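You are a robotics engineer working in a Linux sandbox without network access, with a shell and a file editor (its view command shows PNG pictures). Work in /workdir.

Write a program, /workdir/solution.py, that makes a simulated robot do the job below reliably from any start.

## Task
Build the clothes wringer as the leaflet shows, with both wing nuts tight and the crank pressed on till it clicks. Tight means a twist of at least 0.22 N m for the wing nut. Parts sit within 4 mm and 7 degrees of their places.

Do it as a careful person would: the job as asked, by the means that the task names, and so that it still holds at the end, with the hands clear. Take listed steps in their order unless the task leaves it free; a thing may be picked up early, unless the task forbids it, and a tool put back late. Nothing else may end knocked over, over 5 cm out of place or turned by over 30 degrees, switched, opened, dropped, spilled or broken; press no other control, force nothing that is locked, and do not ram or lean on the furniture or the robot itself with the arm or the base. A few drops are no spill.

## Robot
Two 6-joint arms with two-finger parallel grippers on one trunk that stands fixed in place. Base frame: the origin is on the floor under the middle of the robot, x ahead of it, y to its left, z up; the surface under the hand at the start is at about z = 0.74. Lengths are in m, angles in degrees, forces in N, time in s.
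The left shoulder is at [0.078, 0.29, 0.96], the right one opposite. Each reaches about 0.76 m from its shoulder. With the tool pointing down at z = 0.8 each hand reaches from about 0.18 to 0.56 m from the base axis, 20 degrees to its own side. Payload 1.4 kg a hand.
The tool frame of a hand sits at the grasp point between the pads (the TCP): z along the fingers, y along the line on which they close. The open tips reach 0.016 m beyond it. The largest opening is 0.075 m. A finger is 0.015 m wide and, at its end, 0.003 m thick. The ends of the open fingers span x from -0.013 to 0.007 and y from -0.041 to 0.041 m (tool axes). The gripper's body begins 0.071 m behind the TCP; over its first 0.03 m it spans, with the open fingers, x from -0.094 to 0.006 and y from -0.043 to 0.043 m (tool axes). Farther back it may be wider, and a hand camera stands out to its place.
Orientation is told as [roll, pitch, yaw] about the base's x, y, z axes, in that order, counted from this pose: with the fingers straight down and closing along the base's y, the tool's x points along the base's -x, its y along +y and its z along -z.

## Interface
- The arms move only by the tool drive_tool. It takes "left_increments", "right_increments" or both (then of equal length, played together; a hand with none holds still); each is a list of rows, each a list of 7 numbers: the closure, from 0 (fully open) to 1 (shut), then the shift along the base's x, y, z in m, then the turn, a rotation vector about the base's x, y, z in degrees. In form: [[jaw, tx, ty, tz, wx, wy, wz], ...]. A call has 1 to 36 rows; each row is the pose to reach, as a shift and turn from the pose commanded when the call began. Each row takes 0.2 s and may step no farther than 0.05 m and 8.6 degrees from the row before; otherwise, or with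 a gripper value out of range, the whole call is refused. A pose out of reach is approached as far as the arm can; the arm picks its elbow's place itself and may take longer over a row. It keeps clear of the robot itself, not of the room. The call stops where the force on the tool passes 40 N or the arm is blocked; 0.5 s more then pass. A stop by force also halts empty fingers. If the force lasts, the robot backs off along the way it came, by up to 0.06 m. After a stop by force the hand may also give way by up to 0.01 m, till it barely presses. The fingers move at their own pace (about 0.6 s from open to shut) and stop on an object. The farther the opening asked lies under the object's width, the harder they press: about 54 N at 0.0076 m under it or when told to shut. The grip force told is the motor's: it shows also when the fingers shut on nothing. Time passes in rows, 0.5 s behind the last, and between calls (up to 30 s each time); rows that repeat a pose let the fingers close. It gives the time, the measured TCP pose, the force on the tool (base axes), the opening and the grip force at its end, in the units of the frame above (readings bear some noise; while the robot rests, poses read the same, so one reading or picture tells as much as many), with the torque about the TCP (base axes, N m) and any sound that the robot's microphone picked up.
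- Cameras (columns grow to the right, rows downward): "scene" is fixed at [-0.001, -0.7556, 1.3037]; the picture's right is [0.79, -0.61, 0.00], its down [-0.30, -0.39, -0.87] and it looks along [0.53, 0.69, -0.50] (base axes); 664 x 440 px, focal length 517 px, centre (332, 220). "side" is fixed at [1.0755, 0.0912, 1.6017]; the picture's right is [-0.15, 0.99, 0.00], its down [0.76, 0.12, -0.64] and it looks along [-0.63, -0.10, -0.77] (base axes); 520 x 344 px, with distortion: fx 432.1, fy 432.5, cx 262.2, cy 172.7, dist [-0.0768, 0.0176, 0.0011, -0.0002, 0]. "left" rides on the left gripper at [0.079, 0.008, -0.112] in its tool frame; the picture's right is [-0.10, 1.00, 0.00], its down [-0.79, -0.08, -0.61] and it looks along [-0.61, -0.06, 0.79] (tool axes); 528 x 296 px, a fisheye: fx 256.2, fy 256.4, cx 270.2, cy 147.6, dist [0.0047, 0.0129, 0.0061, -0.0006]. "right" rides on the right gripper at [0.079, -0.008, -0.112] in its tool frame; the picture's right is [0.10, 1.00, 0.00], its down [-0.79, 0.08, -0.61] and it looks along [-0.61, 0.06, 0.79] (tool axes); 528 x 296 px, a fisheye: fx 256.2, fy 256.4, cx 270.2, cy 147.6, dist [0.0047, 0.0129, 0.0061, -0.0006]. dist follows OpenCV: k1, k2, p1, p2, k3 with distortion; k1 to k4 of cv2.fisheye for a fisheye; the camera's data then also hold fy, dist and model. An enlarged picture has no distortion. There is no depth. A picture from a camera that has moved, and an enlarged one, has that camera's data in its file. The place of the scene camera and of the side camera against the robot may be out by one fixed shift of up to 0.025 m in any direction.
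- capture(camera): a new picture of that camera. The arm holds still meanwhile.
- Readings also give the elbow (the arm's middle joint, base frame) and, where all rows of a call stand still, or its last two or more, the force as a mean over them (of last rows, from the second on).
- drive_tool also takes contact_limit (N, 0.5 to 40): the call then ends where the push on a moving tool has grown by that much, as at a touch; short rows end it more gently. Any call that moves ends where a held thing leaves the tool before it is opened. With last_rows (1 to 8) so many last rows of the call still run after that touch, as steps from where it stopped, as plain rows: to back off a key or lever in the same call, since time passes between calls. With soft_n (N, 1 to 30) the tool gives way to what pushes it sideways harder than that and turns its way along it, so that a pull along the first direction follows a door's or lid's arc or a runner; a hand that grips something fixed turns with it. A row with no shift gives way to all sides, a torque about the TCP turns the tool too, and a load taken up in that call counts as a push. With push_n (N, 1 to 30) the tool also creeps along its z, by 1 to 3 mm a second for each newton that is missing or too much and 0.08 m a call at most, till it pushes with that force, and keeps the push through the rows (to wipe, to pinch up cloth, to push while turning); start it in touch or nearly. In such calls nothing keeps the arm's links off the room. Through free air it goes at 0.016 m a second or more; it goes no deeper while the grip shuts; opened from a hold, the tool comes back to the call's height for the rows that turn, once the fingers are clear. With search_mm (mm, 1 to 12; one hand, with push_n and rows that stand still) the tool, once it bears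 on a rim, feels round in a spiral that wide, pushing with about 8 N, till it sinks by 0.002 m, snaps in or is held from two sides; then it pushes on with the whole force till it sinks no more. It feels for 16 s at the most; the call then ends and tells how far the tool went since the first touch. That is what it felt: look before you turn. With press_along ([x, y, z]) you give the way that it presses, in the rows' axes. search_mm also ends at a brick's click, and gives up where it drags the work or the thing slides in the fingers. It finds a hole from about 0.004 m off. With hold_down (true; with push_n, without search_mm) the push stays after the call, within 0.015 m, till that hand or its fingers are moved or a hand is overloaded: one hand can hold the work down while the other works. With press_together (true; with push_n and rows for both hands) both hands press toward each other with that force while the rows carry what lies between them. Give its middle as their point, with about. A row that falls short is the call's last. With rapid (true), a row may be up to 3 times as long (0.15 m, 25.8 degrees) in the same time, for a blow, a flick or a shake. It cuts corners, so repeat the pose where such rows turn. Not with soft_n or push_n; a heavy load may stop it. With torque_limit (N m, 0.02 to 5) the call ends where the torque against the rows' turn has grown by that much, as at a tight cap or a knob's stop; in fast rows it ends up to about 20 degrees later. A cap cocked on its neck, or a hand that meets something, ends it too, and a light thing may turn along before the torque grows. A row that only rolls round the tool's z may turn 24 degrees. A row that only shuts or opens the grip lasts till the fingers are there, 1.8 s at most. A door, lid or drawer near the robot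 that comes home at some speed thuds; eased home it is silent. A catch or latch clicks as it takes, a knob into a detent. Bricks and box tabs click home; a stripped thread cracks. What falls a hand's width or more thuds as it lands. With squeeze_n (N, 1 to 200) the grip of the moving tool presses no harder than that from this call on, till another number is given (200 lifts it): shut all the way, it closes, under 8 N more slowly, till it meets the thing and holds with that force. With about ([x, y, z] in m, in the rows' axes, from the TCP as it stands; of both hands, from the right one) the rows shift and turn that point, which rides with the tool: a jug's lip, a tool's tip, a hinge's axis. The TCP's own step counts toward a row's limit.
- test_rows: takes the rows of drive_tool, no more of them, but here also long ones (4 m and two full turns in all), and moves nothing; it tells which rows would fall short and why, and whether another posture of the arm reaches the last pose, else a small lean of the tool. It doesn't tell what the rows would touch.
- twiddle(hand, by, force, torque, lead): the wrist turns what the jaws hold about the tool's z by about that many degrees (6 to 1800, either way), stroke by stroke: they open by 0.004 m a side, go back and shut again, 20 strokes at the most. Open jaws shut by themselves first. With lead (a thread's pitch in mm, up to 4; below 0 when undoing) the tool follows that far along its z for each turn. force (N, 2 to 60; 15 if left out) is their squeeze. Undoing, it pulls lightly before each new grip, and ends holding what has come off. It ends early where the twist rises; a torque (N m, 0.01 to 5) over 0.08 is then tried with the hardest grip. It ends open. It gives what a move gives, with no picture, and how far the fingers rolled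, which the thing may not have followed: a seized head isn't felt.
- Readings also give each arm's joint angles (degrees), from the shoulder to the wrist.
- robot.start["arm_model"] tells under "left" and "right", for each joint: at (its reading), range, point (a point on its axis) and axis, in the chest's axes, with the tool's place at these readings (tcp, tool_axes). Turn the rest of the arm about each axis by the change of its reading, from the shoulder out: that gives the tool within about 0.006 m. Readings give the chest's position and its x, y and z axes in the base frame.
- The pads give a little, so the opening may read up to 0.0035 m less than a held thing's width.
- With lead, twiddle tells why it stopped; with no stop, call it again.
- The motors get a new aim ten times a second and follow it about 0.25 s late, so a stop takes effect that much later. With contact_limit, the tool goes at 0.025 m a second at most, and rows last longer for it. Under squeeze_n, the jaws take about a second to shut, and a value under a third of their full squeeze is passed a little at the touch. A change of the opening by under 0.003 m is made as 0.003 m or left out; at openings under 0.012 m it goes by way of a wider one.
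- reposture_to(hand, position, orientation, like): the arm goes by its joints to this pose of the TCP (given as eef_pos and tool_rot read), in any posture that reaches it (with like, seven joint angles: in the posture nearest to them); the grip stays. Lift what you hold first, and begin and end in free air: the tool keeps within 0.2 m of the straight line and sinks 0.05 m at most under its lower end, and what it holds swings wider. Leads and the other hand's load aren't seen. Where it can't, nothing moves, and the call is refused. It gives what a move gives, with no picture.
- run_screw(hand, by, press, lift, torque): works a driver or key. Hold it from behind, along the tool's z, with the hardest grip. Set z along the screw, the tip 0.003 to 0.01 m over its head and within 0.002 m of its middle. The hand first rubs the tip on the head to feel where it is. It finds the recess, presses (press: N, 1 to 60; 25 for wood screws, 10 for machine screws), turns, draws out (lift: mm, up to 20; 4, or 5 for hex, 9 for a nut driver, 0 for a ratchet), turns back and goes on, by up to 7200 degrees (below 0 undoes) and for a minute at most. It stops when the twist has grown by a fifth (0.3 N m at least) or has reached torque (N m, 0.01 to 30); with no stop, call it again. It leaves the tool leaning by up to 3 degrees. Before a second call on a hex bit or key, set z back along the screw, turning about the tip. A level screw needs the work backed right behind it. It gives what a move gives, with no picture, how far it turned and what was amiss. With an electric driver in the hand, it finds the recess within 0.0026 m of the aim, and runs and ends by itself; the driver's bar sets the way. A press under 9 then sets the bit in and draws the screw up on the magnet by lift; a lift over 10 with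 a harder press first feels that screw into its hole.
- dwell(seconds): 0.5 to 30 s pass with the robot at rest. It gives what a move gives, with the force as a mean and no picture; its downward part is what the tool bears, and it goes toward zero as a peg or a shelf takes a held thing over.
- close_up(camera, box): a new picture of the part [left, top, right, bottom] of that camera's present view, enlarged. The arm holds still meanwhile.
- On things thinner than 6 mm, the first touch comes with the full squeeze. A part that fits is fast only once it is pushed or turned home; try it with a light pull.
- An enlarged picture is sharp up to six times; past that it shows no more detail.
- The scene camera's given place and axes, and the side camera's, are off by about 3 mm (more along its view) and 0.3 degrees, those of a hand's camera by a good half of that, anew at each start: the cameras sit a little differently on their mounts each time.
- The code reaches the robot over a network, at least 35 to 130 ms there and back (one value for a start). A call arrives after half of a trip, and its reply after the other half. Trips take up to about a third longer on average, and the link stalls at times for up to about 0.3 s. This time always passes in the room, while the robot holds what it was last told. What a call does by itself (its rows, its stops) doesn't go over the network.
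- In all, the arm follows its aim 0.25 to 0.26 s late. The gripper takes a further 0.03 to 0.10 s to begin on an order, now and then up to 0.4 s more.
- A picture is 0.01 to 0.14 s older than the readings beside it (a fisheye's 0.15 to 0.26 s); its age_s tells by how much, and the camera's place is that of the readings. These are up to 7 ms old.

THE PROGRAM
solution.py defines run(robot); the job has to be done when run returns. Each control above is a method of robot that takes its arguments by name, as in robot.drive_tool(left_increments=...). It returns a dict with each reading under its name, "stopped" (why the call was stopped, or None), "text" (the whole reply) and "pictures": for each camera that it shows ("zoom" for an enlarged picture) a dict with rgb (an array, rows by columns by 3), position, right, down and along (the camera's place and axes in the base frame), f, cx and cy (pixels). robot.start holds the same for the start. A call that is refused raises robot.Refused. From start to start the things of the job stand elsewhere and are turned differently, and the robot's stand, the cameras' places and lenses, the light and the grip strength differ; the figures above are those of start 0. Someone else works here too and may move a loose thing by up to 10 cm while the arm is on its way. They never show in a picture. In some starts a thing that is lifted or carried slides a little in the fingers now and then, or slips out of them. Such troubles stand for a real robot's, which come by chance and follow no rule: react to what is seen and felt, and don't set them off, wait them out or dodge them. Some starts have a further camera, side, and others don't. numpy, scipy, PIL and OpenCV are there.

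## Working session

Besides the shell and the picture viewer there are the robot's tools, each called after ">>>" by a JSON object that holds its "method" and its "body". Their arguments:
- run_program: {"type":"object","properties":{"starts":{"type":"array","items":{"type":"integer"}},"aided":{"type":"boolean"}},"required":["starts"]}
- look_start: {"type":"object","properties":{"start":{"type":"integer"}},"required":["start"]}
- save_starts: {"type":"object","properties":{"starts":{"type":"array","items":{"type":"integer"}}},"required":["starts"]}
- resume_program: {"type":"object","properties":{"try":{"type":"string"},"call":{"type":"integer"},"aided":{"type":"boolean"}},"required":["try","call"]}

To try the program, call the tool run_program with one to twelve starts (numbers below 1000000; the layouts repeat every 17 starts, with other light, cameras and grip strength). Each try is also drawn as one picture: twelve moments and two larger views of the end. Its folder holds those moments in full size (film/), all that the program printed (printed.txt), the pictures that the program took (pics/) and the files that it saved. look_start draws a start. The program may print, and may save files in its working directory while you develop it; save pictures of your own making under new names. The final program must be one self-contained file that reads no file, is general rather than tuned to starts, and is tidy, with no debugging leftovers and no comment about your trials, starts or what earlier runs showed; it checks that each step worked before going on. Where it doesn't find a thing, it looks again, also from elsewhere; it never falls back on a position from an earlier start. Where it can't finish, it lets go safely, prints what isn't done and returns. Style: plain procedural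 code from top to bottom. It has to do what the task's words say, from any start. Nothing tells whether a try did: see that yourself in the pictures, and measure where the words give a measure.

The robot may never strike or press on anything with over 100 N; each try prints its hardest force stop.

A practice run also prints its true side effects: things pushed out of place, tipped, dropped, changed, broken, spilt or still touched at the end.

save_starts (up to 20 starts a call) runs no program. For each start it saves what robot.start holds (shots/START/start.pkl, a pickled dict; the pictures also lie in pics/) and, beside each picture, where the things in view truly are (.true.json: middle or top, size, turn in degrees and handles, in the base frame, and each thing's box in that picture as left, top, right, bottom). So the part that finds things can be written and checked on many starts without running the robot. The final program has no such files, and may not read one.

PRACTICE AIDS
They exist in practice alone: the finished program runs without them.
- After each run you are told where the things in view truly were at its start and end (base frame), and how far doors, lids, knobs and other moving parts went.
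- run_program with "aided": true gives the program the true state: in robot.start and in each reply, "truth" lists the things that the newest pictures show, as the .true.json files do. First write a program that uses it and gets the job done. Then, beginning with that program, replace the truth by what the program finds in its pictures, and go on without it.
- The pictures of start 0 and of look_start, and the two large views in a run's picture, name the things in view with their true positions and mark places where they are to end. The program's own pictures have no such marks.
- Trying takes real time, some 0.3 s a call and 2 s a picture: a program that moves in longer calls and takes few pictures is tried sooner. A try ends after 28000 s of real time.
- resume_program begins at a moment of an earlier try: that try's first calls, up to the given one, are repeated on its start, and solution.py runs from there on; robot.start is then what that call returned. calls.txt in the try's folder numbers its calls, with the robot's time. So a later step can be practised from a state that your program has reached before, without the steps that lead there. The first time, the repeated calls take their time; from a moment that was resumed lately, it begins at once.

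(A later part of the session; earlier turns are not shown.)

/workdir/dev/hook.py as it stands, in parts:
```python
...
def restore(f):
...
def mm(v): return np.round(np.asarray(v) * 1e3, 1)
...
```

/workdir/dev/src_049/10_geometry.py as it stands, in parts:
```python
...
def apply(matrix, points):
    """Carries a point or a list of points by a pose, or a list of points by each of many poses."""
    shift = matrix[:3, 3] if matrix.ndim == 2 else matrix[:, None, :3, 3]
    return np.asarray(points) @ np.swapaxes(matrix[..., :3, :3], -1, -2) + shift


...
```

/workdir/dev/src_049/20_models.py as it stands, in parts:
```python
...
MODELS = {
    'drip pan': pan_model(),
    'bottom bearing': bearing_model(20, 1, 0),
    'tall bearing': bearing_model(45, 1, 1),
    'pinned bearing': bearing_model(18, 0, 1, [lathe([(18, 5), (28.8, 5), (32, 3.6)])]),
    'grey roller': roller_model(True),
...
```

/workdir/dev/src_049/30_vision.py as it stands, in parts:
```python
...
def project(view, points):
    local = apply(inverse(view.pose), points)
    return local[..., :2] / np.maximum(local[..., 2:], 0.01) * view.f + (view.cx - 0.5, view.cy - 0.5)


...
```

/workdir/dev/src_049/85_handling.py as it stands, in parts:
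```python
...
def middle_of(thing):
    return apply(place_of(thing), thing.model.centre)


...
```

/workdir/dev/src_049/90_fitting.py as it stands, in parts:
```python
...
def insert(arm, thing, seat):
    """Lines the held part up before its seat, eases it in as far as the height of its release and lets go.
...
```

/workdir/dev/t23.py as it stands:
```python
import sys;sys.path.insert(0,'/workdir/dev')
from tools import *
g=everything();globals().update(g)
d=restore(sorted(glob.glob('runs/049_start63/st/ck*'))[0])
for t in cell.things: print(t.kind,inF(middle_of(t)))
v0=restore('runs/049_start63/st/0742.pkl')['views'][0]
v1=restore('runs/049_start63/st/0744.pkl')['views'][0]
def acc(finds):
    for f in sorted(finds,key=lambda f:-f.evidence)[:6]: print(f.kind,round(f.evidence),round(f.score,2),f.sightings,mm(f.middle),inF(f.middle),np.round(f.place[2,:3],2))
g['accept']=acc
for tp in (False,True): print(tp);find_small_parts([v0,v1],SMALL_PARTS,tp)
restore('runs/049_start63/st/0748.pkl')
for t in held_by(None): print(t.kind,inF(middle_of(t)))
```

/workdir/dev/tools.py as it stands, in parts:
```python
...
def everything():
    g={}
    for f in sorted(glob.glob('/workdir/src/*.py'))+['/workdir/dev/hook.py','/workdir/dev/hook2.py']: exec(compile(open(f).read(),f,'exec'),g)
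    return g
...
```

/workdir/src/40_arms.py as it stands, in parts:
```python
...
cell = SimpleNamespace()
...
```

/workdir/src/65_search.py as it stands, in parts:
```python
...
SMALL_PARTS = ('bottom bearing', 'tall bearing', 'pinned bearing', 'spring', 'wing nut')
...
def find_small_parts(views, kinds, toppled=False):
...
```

```bash
cd /workdir && sleep 10; cat /tmp/a.txt; python3 dev/t23.py; cat src/90_fitting.py src/95_job.py
```

```text
63 40s bott:115/0.69/4 tall:92/0.76/2 bott:91/0.68/4 pinn:85/0.70/3 pinn:78/0.70/3 tall:73/0.69/2 spri:57/0.55/3 spri:45/0.66/2 wing:42/0.59/2![-221.  -152.2   18.1] wing:29/0.65/2 LACK []
    others spri:23/0.51/3[-70.2  20.2  14.4] spri:20/0.49/4[-78.9  13.8  27.4] spri:16/0.62/4[-75.2  18.1  20.9]
94 41s pinn:81/0.71/3 pinn:79/0.74/3 tall:66/0.67/2 tall:63/0.68/2 spri:58/0.56/3 spri:55/0.56/3 bott:45/0.67/3 wing:27/0.65/1![-219.1 -121.3   15.2] wing:26/0.69/1 LACK ['bottom bearing']
    others tall:11/0.56/1[-159.7  204.    31.8] wing:10/0.91/1[-183.8  220.8   13.4] spri:4/0.55/1[-185.   224.2   13.8]
81 36s tall:115/0.72/3 bott:85/0.68/4 pinn:76/0.72/3 pinn:72/0.69/3 spri:70/0.62/4 bott:65/0.67/3 tall:64/0.63/2 spri:51/0.55/3 wing:27/0.63/1 wing:12/0.62/1![-196.3 -147.8   13.2] LACK []
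    others 
frame [ -0.    0.  103.4]
parts board [-164.3    3.8    4. ]
drip pan [  -0.9 -238.6   15.4]
cream roller [-59.5 298.2  29.6]
crank [-178.3 -239.2   21.2]
grey roller [-62.6 217.7  32. ]
bridge [ -59.9 -348.3   21.9]
feed board [-62.4 375.5  27.1]
feed board [ -59.7 -431.6   22.1]
bottom bearing [-198.5    5.3   18.4]
bottom bearing [-111.9    5.5   17.9]
pinned bearing [-132.7  -87.8   22.1]
pinned bearing [-133.4   88.1   24.9]
tall bearing [-131.4 -147.4   31.8]
tall bearing [-114.3  140.4   31.1]
spring [-188.9  -55.6   22.6]
spring [-242.5   88.    18.5]
wing nut [-221.7 -151.9   17.6]
wing nut [-216.2    2.6   10.8]
False
wing nut 18 0.56 1 [329.6  82.3 755.7] [-176.6  129.8   15.5] [-0.33  0.94 -0.02]
wing nut 18 0.83 2 [165.  -80.1 754.6] [-335.4  -38.3   14.4] [0.34 0.94 0.02]
wing nut 17 0.88 2 [165.  -80.3 752.8] [-335.4  -38.5   12.6] [-0.32  0.95  0.02]
wing nut 12 0.69 2 [166.6 -27.5 757.7] [-335.7   14.3   17.4] [-0.33  0.94  0.02]
wing nut 10 0.0 0 [324.5  80.  753.9] [-181.6  127.3   13.7] [-0.33  0.95  0.  ]
wing nut 9 0.0 0 [323.   81.5 753.9] [-183.2  128.7   13.7] [-0.33  0.95  0.  ]
True
wing nut 18 0.83 2 [165.  -80.1 754.6] [-335.4  -38.3   14.4] [0.34 0.94 0.02]
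wing nut 17 0.88 2 [165.  -80.3 752.8] [-335.4  -38.5   12.6] [-0.32  0.95  0.02]
wing nut 12 0.69 2 [166.6 -27.5 757.7] [-335.7   14.3   17.4] [-0.33  0.94  0.02]
wing nut 10 0.46 1 [326.2  79.8 751.6] [-179.9  127.2   11.4] [ 0.    0.84 -0.54]
wing nut 9 0.0 0 [323.   81.5 753.9] [-183.2  128.7   13.7] [-0.33  0.95  0.  ]
wing nut 5 0.5 1 [325.1  80.1 752.5] [-181.   127.4   12.2] [-0.02  0.85 -0.53]
frame [  0.    0.  103.4]
parts board [-164.5    4.2    3.8]
crank [-177.1 -238.8   21.1]
feed board [-64.7 376.4  26.8]
feed board [ -57.4 -430.6   22.1]
wing nut [-335.4  -38.    13.2]


# ---------------------------------------------------------------- fitting parts into their seats

FASTENERS = {'wing nut': 7 * MM, 'crank': 10 * MM}
OVER_BEARINGS = 26 * MM


def site_points(seat, level):
    """The seat's sites with the part at that distance from its place."""
    return apply(cell.frame.pose, apply(seat.place, seat.sites) - level * seat.way)


def across(seat, vectors):
    """The two components, in the frame's axes, that lie across the seat's way."""
    return np.delete(vectors, np.abs(seat.way).argmax(), axis=-1)


def vagueness(seat, spread):
    """How large a spread of a site's place is against the seat's aim, and along the way against 2 mm."""
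    axes = cell.frame.pose[:3, :3]
    sizes = np.sqrt(np.diag(axes.T @ spread[:3, :3] @ axes))
    return max(*across(seat, sizes) / seat.aim, sizes @ np.abs(seat.way) / (2 * MM))


def vantages(arm, thing, seat, level):
    """For near and far looks at a part before its seat: the point looked at, the distances, the sides and their costs.

    A look costs the more, the less it would tell of how the part lies to its seat, and if it has been tried.
    """
    points, screens = site_points(seat, level), arm_bodies(other_arm(arm))
    sides = np.array(2 * directions((22, 40, 60, 78), 180 - arm.side * np.arange(-60, 121, 15)))
    far = np.arange(len(sides)) >= len(sides) / 2
    distances = 0.22 + 0.07 * far + 0.4 * np.ptp(points[:, 1])
    eyes = points.mean(0) + distances[:, None] * sides
    costs = sum((10 * (np.linalg.norm(eyes - eye, axis=1) < 0.12) for eye in seat.eyes), 3.0 * far)
    for point in points:
        belief = inverse(doubt_against_frame(thing, point) + spread_of(0.7 * MM, 0.3))
        for number, eye in enumerate(eyes):
            blur = sum(blur_from(eye, point, body, screens) for body in (cell.frame, thing))
            costs[number] += 25 * np.log(vagueness(seat, inverse(belief + inverse(blur)))) / len(points)
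    return points.mean(0), distances, sides, costs


def post_camera(arm, seat, looks, avoid=()):
    """Brings a hand's camera to the best of the looks that it can reach. Tells whether there was one."""
    posted = look_from(arm, *looks, avoid)
    seat.eyes += [eye_of(arm)] * posted
    return posted


def post_watcher(arm, thing, seat, level):
    """Has the other hand watch the held part and the frame, out of the working hand's way. Tells whether it sees the frame."""
    watcher, last, seen = other_arm(arm), part_at(seat, seat.height) @ inverse(thing.pose), set()
    tools = [last, last @ pose(-0.06 * Z), shifted(last, 0.06 * Z)]
    if thing.kind == 'wing nut':
        tools += [about(cell.frame.pose @ seat.place, turn(Z, -angle)) @ last for angle in (STROKE / 2, STROKE)]
    avoid = [body for tool in tools for body in arm_bodies(arm, tool, 0.06)]
    for enough in (1.3, 1.8, np.inf):
        if not post_camera(watcher, seat, vantages(watcher, thing, seat, level), avoid):
            break
        seen = measure([watcher], thing, seat, level, 0.2) | measure([watcher], thing, seat, level)
        if len(seen) == 2 and all(vagueness(seat, doubt_against_frame(thing, point)) < enough for point in site_points(seat, level)):
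            break
    return 'frame' in seen


def measure(cameras, thing, seat, level, radius=0.06):
    """Looks at the frame and the part at the seat's sites. Returns the kinds of those that were seen."""
    points = site_points(seat, level)
    seen = set()
    for camera in cameras:
        screens = bodies_of([cell.frame]) + [body for arm in cell.arms for body in arm_bodies(arm)[:3]]
        shown = [point for point in points if in_lens(camera, point)[1]
                 and screened(screens, eye_of(camera), point + block((-15, 15), (-15, 15), (5, 20)) * MM).mean() < 0.8]
        close = shown and radius < 0.1 and seat.kind != 'drip pan'
        for point, reach in [(point, radius) for point in shown] if close else [(points.mean(0), 0.2)]:
            view = snap(camera, point, reach)
            framed = observe(view, cell.frame, 6)
            seen |= {'frame'} if framed else set()
            seen |= {thing.kind} if observe(view, thing, bold=framed or thing.holder is not other_arm(camera)) else set()
    return seen


def part_at(seat, level):
    """The pose that is aimed at for the part at that distance from its place."""
    return cell.frame.pose @ shifted(seat.goal, seat.aside - level * seat.way)


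def offsets(thing, seat, level):
    """How far the part's sites lie from where they are aimed at for a level, in the frame's axes."""
    symmetry = min(symmetries(thing.kind), key=lambda symmetry: gap(seat.place @ symmetry, seat.goal)[1])
    sites = apply(inverse(symmetry), seat.sites)
    return (apply(place_of(thing), sites) - apply(part_at(seat, level), sites)) @ cell.frame.pose[:3, :3]


def level_of(thing, seat):
    """How far the part's hindmost site has still to go."""
    return (-offsets(thing, seat, 0) @ seat.way).max()


def line_up(arm, thing, seat, cameras, level):
    for attempt in range(6):
        tool = part_at(seat, level) @ inverse(thing.pose)
        if clearance(gripper(arm.width), tool[None], obstacles_for(thing))[0] < -MM:
            raise RuntimeError(f'the {thing.kind} has shifted in the fingers')
        settle(arm, tool, cell.frame.pose[:3, :3] @ seat.way)
        if attempt > 1 and gap(true_pose(arm), tool)[0] > 7 * MM:
            raise RuntimeError(f'something holds the {thing.kind} back')
        if thing.kind not in measure(cameras, thing, seat, level):
            check_hold(arm, thing)
        if (np.abs(across(seat, offsets(thing, seat, level))) < seat.aim).all():
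            break


def rub(arm, thing, seat, radius):
    """Leads a plank round a small circle while it bears lightly on its pins, so that its holes drop over them."""
    tool = part_at(seat, min(seat.mouth - 5 * MM, level_of(thing, seat) - 4 * MM)) @ inverse(thing.pose)
    circle = [shifted(tool, radius * rot(Z, angle) @ X) for angle in range(0, 420, 30)]
    work(arm, circle + [tool] * 2, 0.002)


def ease_in(arm, thing, seat, cameras, level):
    """Moves the part on to a level, a large one with more pushes if it lags. Tells whether its guides have taken it."""
    way, taken = cell.frame.pose[:3, :3] @ seat.way, max(seat.mouth - 4 * MM, level + 2 * MM)
    for push in range(4 if thing.kind in PLANKS else 1 + (thing.kind in LARGE_PARTS and thing.kind != 'crank')):
        if thing.kind in PLANKS and push and level_of(thing, seat) > seat.mouth - 4 * MM:
            rub(arm, thing, seat, (0.5 + 1.5 * push) * MM)
            work(arm, [part_at(seat, level) @ inverse(thing.pose)] * 2, 0.002)
        else:
            drive(arm, [shifted(arm.command, (level_of(thing, seat) - level) * way)] * 3, 0.002)
        measure(cameras, thing, seat, level)
        if level_of(thing, seat) < min(taken, level + (2 + 3 * (push > 0)) * MM):
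            break
    if thing.kind == 'drip pan':
        return level_of(thing, seat) < seat.mouth and (np.abs(across(seat, offsets(thing, seat, level).mean(0))) < seat.aim).all()
    if thing.kind == 'wing nut':
        return start_thread(arm, seat, part_at(seat, seat.height) @ inverse(thing.pose))
    if thing.kind == 'crank':
        return slide_on(arm, thing, seat, cameras)
    return level_of(thing, seat) < taken


def slide_on(arm, crank, seat, cameras):
    """Pushes the held crank lightly along the shaft. Tells whether it got so far that it will hang there."""
    for force in (1.5, 3, 4.5, 6):
        if level_of(crank, seat) < seat.height:
            break
        arm.thrusts = [(crank.pose[:3, 3], force * cell.frame.pose[:3, 1])]
        drive(arm, [arm.command] * 3, 0.003)
        measure(cameras, crank, seat, seat.height)
    relax(arm)
    return level_of(crank, seat) < seat.height + 3 * MM


def lower(arm, distance):
    """Lowers a held part between its guides in short stretches, until it has gone so far or sticks."""
    start = true_pose(arm)
    for depth in np.linspace(0, distance, int(distance / 0.02) + 2)[1:]:
        target = shifted(start, -depth * Z)
        if work(arm, [target] * 2, 0.007) or gap(true_pose(arm), target)[0] > 0.008:
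            return relax(arm)


def insert(arm, thing, seat):
    """Lines the held part up before its seat, eases it in as far as the height of its release and lets go.

    If it lands on its guides instead, it is lifted and tried again, aimed a little aside and watched from elsewhere.
    """
    def tool(level):
        return part_at(seat, level) @ inverse(thing.pose)

    park(other_arm(arm))
    seat.aside, hover, entered = np.zeros(3), seat.mouth + 4 * MM, max(seat.height, seat.mouth - 0.01)
    arm.tried.append(tool(seat.height))
    travel(arm, tool(hover + 0.014))
    check_hold(arm, thing)
    seen = measure([arm], thing, seat, hover + 0.014)
    cameras = [arm] + [other_arm(arm)] * post_watcher(arm, thing, seat, hover + 0.014)
    if 'frame' not in seen and len(cameras) < 2:
        raise RuntimeError('the frame is not seen where it was')
    for attempt in range(5):
        line_up(arm, thing, seat, cameras, hover)
        if ease_in(arm, thing, seat, cameras, entered):
            break
        miss = offsets(thing, seat, hover).mean(0) * (1 - np.abs(seat.way))
        if thing.kind != 'drip pan':
            seat.aside = rot(seat.way, 120) @ seat.aside if attempt else -seat.aim.mean() * unit(miss)
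        glide(arm, shifted(true_pose(arm), -0.015 * cell.frame.pose[:3, :3] @ seat.way), pace=0.005)
        check_hold(arm, thing)
        if attempt % 2 == (thing.kind not in PLANKS):
            cameras = [arm] + [other_arm(arm)] * post_watcher(arm, thing, seat, level_of(thing, seat))
    else:
        raise RuntimeError(f'the {thing.kind} does not go in')
    seat.aside = np.zeros(3)
    if 'roller' in thing.kind:
        lower(arm, level_of(thing, seat) - OVER_BEARINGS - 0.014)
        line_up(arm, thing, seat, cameras, OVER_BEARINGS)
        entered = OVER_BEARINGS
    if seat.height < entered and thing.kind != 'crank':
        lower(arm, np.clip(level_of(thing, seat), entered - 5 * MM, entered + 3 * MM) - seat.height)
    if thing.borne > 2:
        thing.borne = 0.0
        limit_sag(arm)
        drive(arm, [arm.command] * 2, 0.004)
    hand_over(thing, cell.frame)
    if thing.kind in FASTENERS:
        seat.goal = pose(seat.place[:3, 3], thing.pose[:3, :3])
    else:
        thing.pose = seat.goal = min(seat.place @ symmetries(thing.kind), key=lambda place: gap(place, seat.goal)[1])
    seat.part = thing
    let_go(arm, thing.width)
    check_seat(seat, cameras)


def sits(seat, cameras):
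    """Whether the cameras show the part in its seat; a fastener need only be started."""
    thing, rest = seat.part, FASTENERS.get(seat.kind, 0)
    thing.pose = shifted(seat.goal, -rest / 2 * seat.way)
    doubt = 1.5 * MM + np.abs(seat.way) * rest / 3
    if thing.kind == 'wing nut':
        seen = any([look_at_nut(camera, thing, doubt) for camera in cameras])
    else:
        take_up(thing, doubt, 1.5)
        seen = thing.kind in measure(cameras, thing, seat, rest / 2)
    upright = 'roller' in thing.kind or rest or abs(thing.pose[2, 2]) > np.cos(np.radians(6))
    shift = apply(thing.pose, thing.model.centre) - apply(seat.goal, thing.model.centre) if not rest else offsets(thing, seat, 0)[0]
    return (seen and upright and -3 * MM < level_of(thing, seat) < rest + 2.5 * MM
            and np.linalg.norm(across(seat, shift)) < (3 if thing.kind == 'drip pan' else 3.8) * MM
            and np.abs(across(seat, offsets(thing, seat, 0))).max() < 6 * MM)


def find_stray(thing, seat, views):
    """Gives a part the pose in which it has stuck in its guides, or in which a plank has come to lie by its pins.

    Tells whether there is such a pose.
    """
    def evidence(level):
        thing.pose = shifted(seat.goal, -level * seat.way)
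        take_up(thing, 4 * MM, min(8, 0.4 / thing.model.size))
        return sum(fit_in(view, thing, cell.doubt).evidence for view in views)

    if thing.kind not in PLANKS:
        evidence(max(np.arange(0, seat.mouth + 0.012, 0.008), key=evidence))
        return True
    known, middle = parts_known(but=thing), apply(cell.frame.pose, seat.place[:3, 3])
    rotations = [cell.frame.pose[:3, :3] @ rot(Z, yaw) @ rot(X, tilt) @ rot(Y, lean)
                 for yaw, tilt, lean in block((-4, 0, 4), (-3, 0, 3), range(-54, 55, 18))]
    finds = [weigh(led_by(view, views), thing.kind, place, known) for view in views for level in middle[2] + np.array([0, 0.012])
             for place in candidates(view, thing.kind, rotations, level, middle[:2] - 0.05, middle[:2] + 0.05, known, 4)]
    best = max(finds, key=lambda find: find.evidence)
    thing.pose = inverse(cell.frame.pose) @ best.place
    take_up(thing, MM, 1)
    return best.evidence > 30


def check_seat(seat, cameras):
    """Makes sure that the part sits, if need be by looks from elsewhere. If it doesn't, it is a loose part again."""
    if cameras and sits(seat, cameras):
        return
    thing, views = seat.part, []
    arm = cell.arms[int(seat.place[1, 3] < 0)]
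    for arm in (arm, arm, other_arm(arm)):
        thing.pose = shifted(seat.goal, -seat.mouth * seat.way)
        park(other_arm(arm))
        thing.pose = seat.goal
        take_up(thing, 4 * MM, 2)
        looks = vantages(arm, thing, seat, 0)
        thing.pose = shifted(seat.goal, -seat.mouth * seat.way)
        if post_camera(arm, seat, looks):
            views.append(snap(arm, site_points(seat, seat.mouth / 2).mean(0), thing.model.size + seat.mouth / 2 + 0.03))
            observe(views[-1], cell.frame, 6)
            if sits(seat, [arm]):
                return
    seat.part = None
    if not (views and find_stray(thing, seat, views) and sum(observe(view, thing, 8) for view in views)):
        lose(thing, 'is not in its seat')
    hand_over(thing, None)
    raise RuntimeError(f'the {thing.kind} sits amiss')


# ---------------------------------------------------------------- the job

MOST_TROUBLES = 7
MOST_STEPS = 30


def held_things():
    return [thing for arm in cell.arms for thing in held_by(arm)]


def look_for(seat):
    """Searches the table for a missing part. If it isn't there, it may be in its seat after all, which is checked next."""
    search(seat.kind)
    if lacking(seat.kind):
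        seat.part, seat.troubles = make_thing(seat.kind, seat.goal, cell.frame), seat.troubles + 3
        cell.things.append(seat.part)
        raise RuntimeError(f'a {seat.kind} is missing')


def advance(seat):
    """Takes the next step toward filling a seat."""
    if seat.part is not None:
        if seat.kind == 'wing nut':
            tighten(seat)
        if seat.kind == 'crank':
            press_crank(seat)
        seat.done = True
    elif held_things():
        carry_on(held_things()[0], seat)
    elif lacking(seat.kind):
        look_for(seat)
    else:
        if seat.kind == 'crank':
            find_shaft(seat)
        loose = [thing for thing in held_by(None) if thing.kind == seat.kind]
        on_frame = [thing for thing in loose if middle_of(thing)[2] > cell.table + 0.06]
        pick_up(*choose_pick(on_frame or loose, seat))


def recover(seat):
    """After a trouble, finds out how things stand. A part that keeps giving trouble is laid down, to be taken anew."""
    for arm in cell.arms:
        relax(arm)
        for thing in held_by(arm):
            check_hold(arm, thing)
            if seat.troubles % 3 == 0:
                put_away(arm, thing)
        if not held_by(arm) and room_along(arm, [arm.joints])[0] < 0.01:
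            let_go(arm, arm.width)
    regain_frame()
    if seat.part is not None:
        check_seat(seat, [])


def fill(seat):
    """Fills a seat step by step, and goes on from where things are if a step goes wrong."""
    step = advance
    for arm in cell.arms:
        arm.tried = []
    for _ in range(MOST_STEPS):
        try:
            step(seat)
            step = advance
        except cell.mishaps as trouble:
            print(f'{seat.kind}: {trouble}')
            seat.troubles, step = seat.troubles + 1, recover
        if seat.done or seat.troubles > MOST_TROUBLES:
            break
    if not seat.done:
        raise RuntimeError(f'the {seat.kind} could not be fitted')


def clear_hand(arm):
    relax(arm)
    for thing in held_by(arm):
        put_away(arm, thing)
    park(arm)


def run(robot):
    set_up(robot)
    cell.seats = leaflet_seats()
    try:
        find_frame()
        survey()
        for seat in cell.seats:
            fill(seat)
    except cell.mishaps as trouble:
        print(f'Giving up: {trouble}')
    for arm in cell.arms:
        try:
            clear_hand(arm)
        except cell.mishaps as trouble:
            print(f'The {arm.name} hand is not clear: {trouble}')
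    undone = [seat.kind for seat in cell.seats if not seat.done]
    print('Not done: ' + ', '.join(undone) if undone else 'The wringer is built.')
```

```bash
cd /workdir && cat src/50_motion.py src/88_nuts.py src/89_crank.py
```

```text
# ---------------------------------------------------------------- moving

def follow_play(arm, commands):
    """Keeps track of the side of its play on which each joint will lie after these commands."""
    motor = arm.joints
    for joints in joints_for(arm, np.array(commands)) - arm.sag:
        step = motor.clip(joints - LAG - 0.1, joints + LAG + 0.1) - motor
        motor, arm.play = motor + step, (arm.play + step / PLAY).clip(-1, 1)


def yielding(arm, joints, points, force):
    """By how many degrees the soft joints give way, in each of many postures, when a point of the hand pushes with a force."""
    links = link_poses(arm, joints)
    links[6] = links[6] @ pose(-TCP_ASIDE * X)
    torques = [(link[:, :3, :3] @ axis * np.cross(points - link[:, :3, 3], force)).sum(1) for link, axis in zip(links[1:], AXES)]
    return np.transpose(torques) / STIFFNESS


def braced(arm, commands):
    """The commands, changed by as much as the joints give way under the load that the hand bears or is to exert."""
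    tools = np.array(commands)
    joints = joints_for(arm, tools)
    loads = [(apply(thing.pose, thing.model.centre), thing.borne * Z) for thing in held_by(arm)]
    loads += [(0 * Z, HAND_WEIGHT * Z)] + arm.thrusts
    joints = joints + sum(yielding(arm, joints, apply(tools, point[None])[:, 0], force) for point, force in loads)
    return list(tool_at(arm, joints.clip(JOINT_LOW - 1, JOINT_HIGH + 1)))


def drive(arm, commands, pace=0.04, **options):
    """Leads the arm through commanded poses, at most pace (m) a row. Returns why it was stopped, if it was."""
    follow_play(arm, commands)
    path, corners = [], braced(arm, commands)
    for start, end in zip([arm.sent] + corners, corners):
        length, angle = gap(start, end)
        count = int(max(length / pace, angle / min(7.5, 400 * pace))) + 1
        path += [blend(start, end, step / count) for step in range(1, count + 1)]
    while path:
        count = next((n for n, place in enumerate(path) if n == 36 or gap(place, arm.sent)[1] > 95), len(path))
        closure = float(np.clip(1 - arm.opening / OPENING, 0, 1))
        rows = [[closure, *np.concatenate(difference(place, arm.sent)).tolist()] for place in path[:count]]
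        reply = cell.robot.drive_tool(**{arm.name + '_increments': rows}, **options)
        take_readings(reply)
        if reply['stopped']:
            for either in cell.arms:
                either.command, either.sent, either.thrusts = either.reading, either.reading, []
            return reply['stopped']
        if 'out of reach' in reply['text']:
            arm.command = tool_at(arm, arm.joints + arm.sag)
            arm.sent = braced(arm, [arm.command])[0]
            return 'a pose was out of reach'
        arm.sent, path = path[count - 1], path[count:]
    arm.command = commands[-1]
    return None


def drive_freely(arm, commands, pace=0.04):
    stopped = drive(arm, commands, pace)
    if stopped:
        raise RuntimeError(f'the {arm.name} arm was stopped: {stopped}')


def set_jaws(arm, opening, **options):
    arm.opening = min(opening, OPENING)
    drive(arm, [arm.command], **options)


def joint_line(start, end, step=5):
    return np.linspace(start, end, int(np.abs(end - start).max() / step) + 2)[1:]


def leading(arm, postures):
    """Commands that lead each joint by its sag and by the lag that its friction gives, and the joints' last ways."""
    ways = np.zeros(6)
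    last, commands = arm.joints, []
    lead = joints_for(arm, arm.command) - arm.joints
    for joints in postures:
        moving = np.abs(joints - last) > 0.15
        ways, last = np.where(moving, np.sign(joints - last), ways), np.where(moving, joints, last)
        commands.append(tool_at(arm, joints + np.where(ways == 0, lead, arm.sag + ways * LAG)))
    return commands, ways


def learn_sag(arm, missed):
    """Takes over most of what the joints missed, but little of a miss so wide that something must have been in the way."""
    arm.sag = arm.sag + 0.7 * missed / max(1, gap(tool_at(arm, arm.joints + missed), arm.reading)[0] / 0.008, np.abs(missed).max() / 5)


def limit_sag(arm):
    """A large sag only holds for the posture in which it was learnt."""
    arm.sag = arm.sag / max(1, np.abs(arm.sag).max())


def follow(arm, postures, pace=0.04):
    """Moves through joint postures in free air."""
    commands, ways = leading(arm, postures)
    drive_freely(arm, commands + commands[-1:], pace)
    if gap(arm.reading, tool_at(arm, postures[-1]))[0] > 0.02:
        relax(arm)
        raise RuntimeError(f'the {arm.name} arm fell short of its goal')
    learn_sag(arm, np.abs(ways) * (postures[-1] - arm.joints))


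def glide(arm, *targets, pace=0.02):
    """Moves the tool along straight lines through true poses."""
    start, postures = arm.reading, []
    for target in targets:
        end = reading_for(arm, target)
        length, angle = gap(start, end)
        count = int(max(length / pace, angle / 6)) + 1
        postures += [joints_for(arm, blend(start, end, step / count)) for step in range(1, count + 1)]
        start = end
    follow(arm, postures, 1.5 * pace)


def work(arm, targets, pace=0.04, **options):
    """Moves the tool through true poses while it is in touch with something. Returns why it was stopped, if it was."""
    return drive(arm, leading(arm, [joints_for(arm, reading_for(arm, target)) for target in targets])[0], pace, **options)


def relax(arm):
    """Takes the push off the tool where it stands."""
    arm.thrusts = []
    limit_sag(arm)
    drive(arm, [tool_at(arm, (arm.joints + arm.sag).clip(JOINT_LOW, JOINT_HIGH))] * 2, 0.01)


def settle(arm, target, way=-Z, run_up=0.014):
    """Brings the tool to a true pose with a slow run-up along the way.

    The joints stick, slip and have play. They only come to rest alike if they always arrive from the same side.
    """
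    wanted = reading_for(arm, target)
    run = joints_for(arm, wanted) - joints_for(arm, shifted(wanted, -run_up * way))
    ways = np.where(np.abs(run) > 0.1, np.sign(run), (1, 1, 1, 1, -1, -1))
    play, arm.play = arm.play, ways
    joints = joints_for(arm, reading_for(arm, target))
    arm.play = play
    run = ways * np.maximum(np.abs(run), 2 * PLAY + 0.25)
    aim = joints + arm.sag + ways * LAG
    start = aim - run - 2 * ways * LAG
    drive_freely(arm, [tool_at(arm, posture) for posture in (start, start, *(aim - share * run for share in (0.7, 0.45, 0.25, 0.1, 0, 0)))])
    learn_sag(arm, joints - arm.joints)


def surroundings(arm, but=()):
    """The bodies that the arm must keep clear of."""
    things = [thing for thing in cell.things if thing.holder is not arm and not any(thing is other for other in but)]
    return bodies_of(things) + cell.fixtures + arm_bodies(other_arm(arm))


def height_of(movers, places):
    """The height of the movers' lowest corner at each place."""
    corners = np.vstack([apply(offset, model.corners) for model, offset in movers])
    return (places[:, 2, :3] @ corners.T).min(1) + places[:, 2, 3]


def room_over_stand(links):
    """The forearm's clearance from the robot's own platform, whose model is drawn a little large."""
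    return clearance([(FOREARM, np.eye(4))], links[3], [(STAND, np.eye(4))], 0.02) + 5 * MM


def room_along(arm, postures, width=None):
    """The clearance of the arm, with what it holds, at each of the postures."""
    links = link_poses(arm, np.array(postures))
    tools = true_pose(arm, links[6])
    movers = gripper(arm.width if width is None else width) + [(thing.model, thing.pose) for thing in held_by(arm)]
    obstacles = surroundings(arm)
    cap = 0.025
    return np.minimum.reduce([clearance(movers, tools, obstacles, cap), height_of(movers, tools) - cell.table - 8 * MM,
                              clearance([(WRIST, np.eye(4))], links[4], obstacles, cap),
                              clearance([(FOREARM, np.eye(4))], links[3], arm_bodies(other_arm(arm)), cap),
                              room_over_stand(links)])


def wind_out(arm, reading):
    """Postures that lead from a pose toward the open space before the robot, each step to where there is most room."""
    steps, run = 0.016 * unit(np.delete(block(*[(-1, 0, 1)] * 3), 13, axis=0)), []
    way = unit((0.27, reading[1, 3] / 2 + 0.1 * arm.side, 1.1) - reading[:3, 3])
    for _ in range(20):
        postures = joints_for(arm, shifted(reading, steps))
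        merits = 10 * np.log(room_along(arm, postures).clip(0, 0.02) + 2 * MM) + leeway(postures).clip(None, 3) + 250 * steps @ way
        reading = shifted(reading, steps[merits.argmax()])
        run.append(postures[merits.argmax()])
    return np.array(run)


def ways_off(arm, reading, winding):
    """Runs of postures that lead from a pose into more open space: straight, upward after a step aside, or winding."""
    back = -reading[:3, 2]
    homeward = unit((arm.foot - reading[:3, 3]) * (1, 1, 0))
    shifts = (0.04 * Z, 0.05 * back, 0.1 * Z, 0.07 * (Z + homeward), 0.11 * back, 0.18 * Z, 0.05 * Z - 0.12 * X,
              0.1 * Z - 0.18 * X, 0.15 * Z + 0.1 * homeward, 0.25 * Z + 0.1 * homeward, 0.12 * Z + 0.2 * homeward)
    paths = [np.outer((0.25, 0.5, 0.75, 1), shift) for shift in shifts]
    paths += [step + np.outer((0, 0.05, 0.1, 0.15), Z) for step in (0.03 * X, -0.03 * X, 0.04 * back)]
    runs = [joints_for(arm, shifted(reading, path)) for path in paths]
    if winding:
        wound = wind_out(arm, reading)
        runs += [wound[:count] for count in (4, 8, 14, 20)]
    return [[]] + [list(run) for run in runs if leeway(run).min() > -3]


def route(arm, goal, worst=150):
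    """The joint postures of a short and roomy way to a true pose, or None if all ways are worse than allowed."""
    start, end = arm.joints, joints_for(arm, reading_for(arm, goal))
    if leeway(end) < -4:
        return None
    ends = tool_at(arm, np.array([start, end]))
    tight = room_along(arm, [start, end])
    marks = np.array([(0, 0, 0), (0.05, 0, -0.06), (-0.05, 0.04, -0.06)])

    def lines(corners):
        return np.vstack([joint_line(a, b, 2.0) for a, b in zip(corners, corners[1:])])

    def length(corners):
        return np.abs(np.diff(corners, axis=0)[:, :4]).max(1).sum()

    def narrowness(corners, every=1):
        """A cost for passing near things, other than by leaving or entering the two ends."""
        if len(corners) == 1:
            return 0.0
        postures = lines(corners)[::-every]
        away = np.linalg.norm(apply(tool_at(arm, postures), marks)[:, None] - apply(ends, marks), axis=3).max(2)
        room = room_along(arm, postures)
        least = room[room < (np.minimum(tight, 0.012) - 2.5 * MM + np.maximum(0.12 * away, 0.3 * away - 0.006)).min(1)].min(initial=0.02)
        return 1 / max(least + 2 * MM, 1e-9) - 1 / 0.022

    outs = [(run, narrowness(run)) for run in ([start] + run for run in ways_off(arm, ends[0], worst > 200))]
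    ins = [(run, narrowness(run)) for run in (run[::-1] + [end] for run in ways_off(arm, ends[1], worst > 200))]
    plans = []
    for out, leaving in outs:
        for into, entering in ins:
            middle = (out[-1] + into[0]) / 2
            raised = np.r_[middle[0], -15, 80, 85, middle[4:]]
            for via in ([], [(middle + raised) / 2], [raised]):
                plans.append((length(out + via + into) + leaving + entering + 10 * len(via), out, via, into))
    best, limit = None, length([start, end]) + worst
    for cost, out, via, into in sorted(plans, key=lambda plan: plan[0]):
        crossing = [out[-1], *via, into[0]]
        if cost < limit and cost + narrowness(crossing, 6) < limit and cost + narrowness(crossing) < limit:
            best, limit = out + via + into, cost + narrowness(crossing)
    return None if best is None else lines(best)


def travel(arm, goal, postures=None):
    """Moves along a route, the slower the less room it has."""
    for worst in (90, 1500):
        postures = route(arm, goal, worst) if postures is None else postures
    if postures is None:
        raise RuntimeError(f'no clear way for the {arm.name} arm')
    limit_sag(arm)
    postures = np.vstack([arm.joints, postures])
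    points = tool_at(arm, postures)
    steps = np.array([max(length / 0.035, angle / 6.5) for length, angle in map(gap, points, points[1:])])
    room = minimum_filter1d(room_along(arm, postures), 4)[1:]
    times = np.r_[0, np.cumsum(steps / np.interp(room, (0.003, 0.012, 0.024), (0.16, 0.33, 1)))]
    moments = np.linspace(0, times[-1], int(times[-1]) + 2)[1:]
    follow(arm, np.column_stack([np.interp(moments, times, column) for column in postures.T]), 0.048)


def rest_pose(arm):
    return tool_pose((0.27, 0.42 * arm.side, 1.05), 20, 25 * arm.side)


def park(arm):
    """Brings the arm to its rest, and before it the other one if that is in the way."""
    if gap(true_pose(arm), rest_pose(arm))[0] > 0.04:
        postures = route(arm, rest_pose(arm), 120)
        postures = route(arm, rest_pose(arm), 300) if postures is None else postures
        if postures is None and gap(true_pose(other_arm(arm)), rest_pose(other_arm(arm)))[0] > 0.04:
            travel(other_arm(arm), rest_pose(other_arm(arm)))
        travel(arm, rest_pose(arm), postures)


# ---------------------------------------------------------------- turning the wing nuts
# The studs are out of reach for an upright hand, so a nearly level hand swings about them in quarter turns.
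# It holds the nut by the wings' ends and along the wings by turns.

PITCH = MM
TIGHT = 0.37
SWING_OPENING = 0.052


def swing_pose(nut, heading):
    """The tool's pose for holding a nut on its stud, for one heading of the hand or many."""
    return pose(place_of(nut)[:3, 3], rot(Z, heading)) @ tool_pose((2 * MM, 0, 14.5 * MM), 70)


def heading_of(arm):
    along = true_pose(arm)[:3, 2]
    return np.degrees(np.arctan2(along[1], along[0]))


def swing_end(arm, nut):
    """The heading at which the strokes end, so that they lie in the middle of the hand's room."""
    headings = np.arange(-120, 121, 5)
    tools = swing_pose(nut, headings)
    free = reach_costs(arm, tools, [pose(0.03 * Z)]) < 1.5
    free &= clearance(gripper(SWING_OPENING)[2:], tools, surroundings(arm), 0.02) > 0.012
    if free.sum() < 20:
        raise RuntimeError('there is no room to turn the wing nut')
    return max(headings[free].min(), headings[free].mean() - 50)


def swing(arm, nut, heading, **options):
    start = heading_of(arm)
    return work(arm, swing_pose(nut, np.linspace(start, heading, int(abs(heading - start) / 7.2) + 2))[1:], **options)


def look_at_nut(arm, nut, doubt):
    """Measures a nut on its stud, however its wings stand. Tells whether it is there."""
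    def evidence(yaw):
        nut.pose = expected @ turn(Z, yaw)
        take_up(nut, doubt, (0.5, 0.5, 10))
        return fit_in(view, nut, cell.doubt).evidence

    view, expected = snap(arm, middle_of(nut), 0.045), nut.pose
    evidence(max(range(-90, 90, 30), key=evidence))
    seen = observe(view, nut, 0)
    observe(view, cell.frame, 6, bold=False)
    return seen


def follow_nut(arm, seat, slide):
    """Measures a nut that is known to be on its stud, while the frame may have slid by so much under the hand."""
    nut = seat.part
    nut.pose = pose((*seat.place[:2, 3], nut.pose[2, 3]), rot(Z, yaw_of(nut.pose)))
    cell.doubt[FRAME_ERRORS, FRAME_ERRORS] += spread_of((slide, slide, 0), (0, 0, 100 * slide))
    return look_at_nut(arm, nut, np.array([0.2, 0.2, 0.4]) * MM)


def stroke(arm, nut, end):
    """Grips the nut and turns it toward a heading, in small steps once it bears. Tells whether it got tight."""
    set_jaws(arm, 0)
    start, width, bearing = heading_of(arm), arm.width, False
    for _ in range(25):
        if bearing:
            stopped = swing(arm, nut, heading_of(arm) - 5)
        else:
            stopped = swing(arm, nut, end, torque_limit=0.25)
        twist = arm.torque[2] * (not stopped)
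        bearing = stopped or twist > 0.15
        if twist > TIGHT or heading_of(arm) < end + 4 or arm.width < width - 1.2 * MM:
            break
    turned_by = heading_of(arm) - start
    nut.pose = shifted(nut.pose @ turn(Z, turned_by), turned_by / 360 * PITCH * Z)
    set_jaws(arm, SWING_OPENING)
    return twist > TIGHT


def tighten(seat):
    def next_heading():
        return end + 15 + (yaw_of(place_of(nut)) + 3 - end - 15) % 90

    nut, arm = seat.part, cell.arms[int(seat.place[1, 3] < 0)]
    park(other_arm(arm))
    set_jaws(arm, SWING_OPENING)
    end = swing_end(arm, nut)
    travel(arm, shifted(swing_pose(nut, next_heading()), 0.02 * Z))
    follow_nut(arm, seat, MM)
    glide(arm, swing_pose(nut, next_heading()), pace=0.007)
    for _ in range(45):
        seen = follow_nut(arm, seat, MM) or follow_nut(arm, seat, 5 * MM)
        if abs(next_heading() - heading_of(arm)) > 3:
            swing(arm, nut, next_heading())
        if not seen or stroke(arm, nut, end):
            break
        swing(arm, nut, next_heading())
    else:
        seen = False
    tight = seen and nut.pose[2, 3] < seat.place[2, 3] + 2 * MM and follow_nut(arm, seat, 4 * MM)
    let_go(arm, SWING_OPENING)
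    if not tight:
        raise RuntimeError('the wing nut is not tight')


def start_thread(arm, seat, tool):
    """Gives the held nut its first quarter turn. Tells whether it then withstands a light pull."""
    work(arm, [about(cell.frame.pose @ seat.place, turn(Z, -angle)) @ tool for angle in np.linspace(0, STROKE, 13)[1:]])
    height = arm.reading[2, 3]
    drive(arm, [shifted(arm.command, 0.01 * Z)] * 2, 0.004)
    caught = arm.reading[2, 3] < height + 3 * MM
    if caught:
        drive(arm, [shifted(arm.command, -0.008 * Z)], 0.004)
    return caught


# ---------------------------------------------------------------- pressing the crank on
# The right hand's shut fingertips push on the crank's hub while the left hand's hold the frame against them.

FINGERTIPS = np.array([3, 0, 16]) * MM
HUB_BACK = -5.7 * MM * Y
CHEEK = np.array([0, 134.7, 50]) * MM


def find_shaft(seat):
    """Moves the crank's seat onto the grey roller's axis, which has some play in the frame."""
    arm, roller = cell.arms[1], next(thing for thing in cell.things if thing.kind == 'grey roller')
    park(other_arm(arm))
    roller.pose = pose(89.2 * MM * Z)
    take_up(roller, np.array([1.5, 2.5, 0.7]) * MM, (0.2, 0.01, 0.5))
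    tip = in_frame(0, -0.155, 0.09)
    for leans, bearings in (((30, 40, 20), (260, 240, 220)), ((70, 60, 50), (220, 200, 240))):
        if look_from(arm, tip, 0.2, directions(leans, bearings)):
            view = snap(arm, tip, 0.06)
            observe(view, cell.frame, 6)
            observe(view, roller)
    seat.place[[0, 2], 3] = apply(roller.pose, -0.168 * Y)[[0, 2]]
    cell.sounds = ''


def push_pose(arm, point, force):
    """The tool pose, as nearly in line with the force as reach and room allow, with which to push on a point."""
    tools = np.array([tool_pose(point, tilt, yaw_of(cell.frame.pose) - arm.side * yaw, roll) @ pose(-FINGERTIPS)
                      for tilt in range(40, 91, 5) for yaw in range(30, 101, 5) for roll in range(-180, 180, 15)])
    joints = postures_for(arm, tools)
    room = np.minimum.reduce([leeway(joints), leeway(joints + yielding(arm, joints, point, force)),
                              leeway(postures_for(arm, shifted(tools, -0.03 * unit(force))))])
    merits = 40 * tools[:, :3, 2] @ unit(force) - 30 / room.clip(0.1)
    for index in np.argsort(-merits)[:(room > 3).sum()]:
        if room_along(arm, postures_for(arm, shifted(tools[[index]], -0.015 * unit(force))), 0)[0] > 0.009:
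            return tools[index]
    raise RuntimeError(f'the {arm.name} hand has no room to push')


def touch(arm, thing, spot, force):
    """Sets the shut fingertips on a spot of the frame or the subject, ready to push with up to that force."""
    def tool(away):
        return pose(apply(place_of(thing), spot) - away * unit(force), rotation) @ pose(-FINGERTIPS)

    set_jaws(arm, 0)
    rotation = push_pose(arm, apply(place_of(thing), spot), force)[:3, :3]
    travel(arm, tool(0.025))
    for away in (0.012, 0.007, 0.007, 0.007):
        view = snap(arm, apply(place_of(thing), spot), 0.07)
        seen = observe(view, cell.frame, 6)
        if not (seen if thing is cell.frame else observe(view, thing)):
            raise RuntimeError(f'the {thing.kind} is not seen before the fingertips')
        if gap(true_pose(arm), tool(0.007))[0] < 2 * MM:
            break
        settle(arm, tool(away), unit(force), 0.006)
    work(arm, [tool(0)], 0.004)


def push(arm, force):
    arm.thrusts = [(FINGERTIPS, force)]
    return drive(arm, [arm.command] * 3, 0.008)


def clicked():
    return 'snap' in cell.sounds or 'click' in cell.sounds


def press_crank(seat):
    left, right = cell.arms
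    way = cell.frame.pose[:3, 1]
    if not clicked():
        touch(left, cell.frame, CHEEK, -16 * way)
        take_up(seat.part, 1.5 * MM, 3)
        touch(right, seat.part, HUB_BACK, 30 * way)
        for arm, force in [(left, -6), (left, -12)] + [(right, force) for force in range(3, 34, 3)]:
            if push(arm, force * way) or clicked() or np.linalg.norm(arm.force) > 33:
                break
        for arm in (right, left):
            relax(arm)
            glide(arm, shifted(true_pose(arm), 0.03 * arm.side * way), pace=0.008)
    if not clicked():
        raise RuntimeError('the crank did not click')
```

```bash
cd /workdir && grep -n "STAND" src/*.py | head; cat > /tmp/t.py <<'E'
import sys;sys.path.insert(0,'/workdir/dev')
from tools import *
g=everything();globals().update(g)
d=restore(sorted(glob.glob('runs/049_start63/st/ck*'))[0])
v0=restore('runs/049_start63/st/0742.pkl')['views'][0]
v1=restore('runs/049_start63/st/0744.pkl')['views'][0]
F=[]
a0=g['accept']
def acc(finds): F.extend(finds); a0(finds)
g['accept']=acc
n0=len(cell.things)
find_small_parts([v0,v1],SMALL_PARTS,False)
print([(t.kind,mm(middle_of(t))) for t in cell.things[n0:]])
F.sort(key=lambda f:-f.evidence)
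for f in F[:5]: print(f.kind,round(f.evidence),f.reds,mm(f.middle))
ims=[]
for v in (v0,v1):
    im=v.rgb.copy()
    for f in F[:4]:
        for p in project(v,apply(f.place,MODELS[f.kind].points[::2])): cv2.circle(im,tuple(np.round(p).astype(int)),0,(255,0,0))
    ims.append(im)
cv2.imwrite('v/s.png',cv2.resize(np.hstack(ims)[:,:,::-1],None,fx=1.4,fy=1.4))
E
python3 /tmp/t.py
```

```text
src/20_models.py:137:STAND = stand_model()
src/40_arms.py:204:    cell.frame, cell.subject, cell.things, cell.fixtures = None, None, [], [(STAND, np.eye(4))]
src/50_motion.py:161:    return clearance([(FOREARM, np.eye(4))], links[3], [(STAND, np.eye(4))], 0.02) + 5 * MM
src/60_sight.py:35:    view.screens = [(model, tool @ offset) for model, offset in gripper(view.width)[:3]] + view.other_arm + [(STAND, np.eye(4))]
src/75_grips.py:147:    costs = np.where(flips, np.inf, grips.costs) + 5 * hidden(STAND, apply(place, thing.model.centre) - 0.015 * X, eyes)
[('wing nut', array([329.6,  82.3, 755.7]))]
wing nut 18 [np.float32(5.4097643)] [329.6  82.3 755.7]
wing nut 18 [] [165.  -80.1 754.6]
wing nut 17 [] [165.  -80.3 752.8]
wing nut 12 [] [166.6 -27.5 757.7]
wing nut 10 [np.float32(5.1054907)] [324.5  80.  753.9]
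```

```bash
cd /workdir && cat dev/lg.sh; for s in 70 76; do echo == $s; grep -nE "^[a-zA-Z]|END|heard" runs/049_start$s/out.txt | cut -c1-200 | uniq | head -40; done; dev/lg.sh 049_start70 " fit " | awk -F'[][ ]' '$2>=46 && $2<=62' | cut -c1-260
```

```text
#!/bin/bash
# lg.sh [run] [pattern to drop]
d=$(ls -d /workdir/runs/${1}* | tail -1); echo $d; grep -v -E '^\s+(~|\^|r = f|File "solution.py", line [0-9]+, in (g|run|experiment)$|globals)' $d/out.txt | grep -v -E "${2:-XXXX}" | sed -E 's/ +/ /g; s/\[ /[/g; s/ \]/]/g; s/File "solution.py", //'
== 70
56:bottom bearing: the bottom bearing is not where it was
1045:wing nut: the wing nut is not where it was
1062:wing nut: the wing nut is not where it was
1931:[1341 2601s] SOUND heard: snap
1934:The wringer is built.
1935:[1349 2620s] END wall 6302 cpu 740
== 76
433:pinned bearing: the pinned bearing is not where it was
1020:wing nut: the left arm was stopped: stopped in row 2 (left hand): the force on the tool passed its limit at 51 N (the readings are from after the stop); the commanded pose is now the measured one
1022:wing nut: the wing nut has slipped out of the fingers
1445:feed board: the feed board has shifted in the fingers
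1504:feed board: the left arm was stopped: a pose was out of reach
1666:[1171 2195s] SOUND heard: snap
1669:The wringer is built.
1670:[1179 2213s] END wall 5365 cpu 668
[47 109s] M r L23 [-3.4 -0.7 55.2] [0.2 -19.1 -0.2] v [1.2 1.2] F [-3. -2. -1.]
[48 118s] post l True [-236.8 178.8 181.4]
[49 118s] M l L23 [-2.6 1.1 55.9] [-0. -19.1 -0.9] v [0.7 0.6] F [-3. -1. -1.]
[50 118s] M l L23 [-2.6 1.3 56.] [-0. -19.1 -0.9] v [0.7 0.6] F [-3. -1. -1.]
[51 122s] settle r [-0.3 0.4 1.8] [-0.4 0.3 0.]
[53 122s] M rl L9 [-2.8 -0.9 38.3] [-0.1 -20.1 -0.2] v [0.5 0.3] F [-0. -0. -0.]
[56 125s] M rl L1 [-2.2 -0.4 31.7] [-0. -20.5 -0.2] v [0.5 0.3] F [-0. -1. -1.]
[57 128s] STOPPED stopped in row 1 (right hand): the force on the tool passed its limit at 40 N (the readings are from after the stop); the commanded pose is now the measured one
[60 130s] M rl L0 [-1.4 0.6 12.3] [0.5 0.3 0.1] v [0.5 0.4] F 
[60 130s] sits True [[-1.4, 0.6, 0.9], [-1.3, 0.6, -0.8]]
[60 130s] ended at [-1.4 0.6 12.3] [-0.47 0.78 -179.95]
[60 130s] == CK drip pan wall 862 cpu 133
[62 140s] TAKE l bottom bearing [-239.8 19.8 13.7] w27 tilt47 yaw-45 [11. 0. 18.]
```

```bash
cd /workdir && dev/lg.sh 049_start76 " fit " | awk -F'[][ ]' '$2>=700 && $2<=730' | cut -c1-260; grep -n "^ *5[3-9]\b" runs/049_start70/calls.txt | cut -c1-400; ls runs/049_start70 runs/049_start76 runs/049_start76/st | head -60
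```

```text
[700 1320s] STOPPED stopped in row 8 (left hand): the torque grew by the amount asked; the commanded pose is now the measured one
[700 1320s] swing -58 -1.5 13.5 [3.2 -0.3 -2.4] [-0.01 0.01 -0.16]
[701 1321s] swing -6 -4.7 13.5 [0.2 -2.9 1.9] [0.13 0.16 0.44]
[705 1328s] == CK wing nut wall 3436 cpu 463
[705 1328s] TAKE l wing nut [-237. 110.9 10.4] w11 tilt18 yaw-6 [-3.5 10. 5.5]
[714 1343s] took 9.9 [-1. 1.2 0.] [0. 0. -0.3]
[715 1344s] STOPPED stopped in row 2 (left hand): the force on the tool passed its limit at 51 N (the readings are from after the stop); the commanded pose is now the measured one
[715 1344s] RECOVER
[716 1345s] RECOVER
[721 1351s] SEARCH wing nut
[725 1358s] TAKE l wing nut [-235.1 114.6 10.3] w11 tilt20 yaw-3 [-3.5 10. 5.5]
53:53 122.9 s close_up
54:54 125.2 s drive_tool
55:55 125.4 s close_up
56:56 126.2 s close_up
57:57 127.7 s drive_tool
58:58 129.9 s drive_tool
59:59 130.1 s close_up
runs/049_start70:
calls.txt
film
film.png
out.txt
ov
printed.txt
sag.txt
solution.py
st

runs/049_start76:
calls.txt
film
film.png
out.txt
ov
printed.txt
sag.txt
solution.py
st

runs/049_start76/st:
0314.pkl
0316.pkl
0317.pkl
0319.pkl
0320.pkl
0322.pkl
0323.pkl
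0325.pkl
0326.pkl
0328.pkl
0329.pkl
0334.pkl
0335.pkl
0339.pkl
0341.pkl
0343.pkl
0347.pkl
0350.pkl
0358.pkl
0363.pkl
0366.pkl
0368.pkl
0372.pkl
0374.pkl
0376.pkl
0379.pkl
0381.pkl
0382.pkl
0673.pkl
0678.pkl
0683.pkl
0688.pkl
0693.pkl
0698.pkl
0703.pkl
0708.pkl
0710.pkl
```

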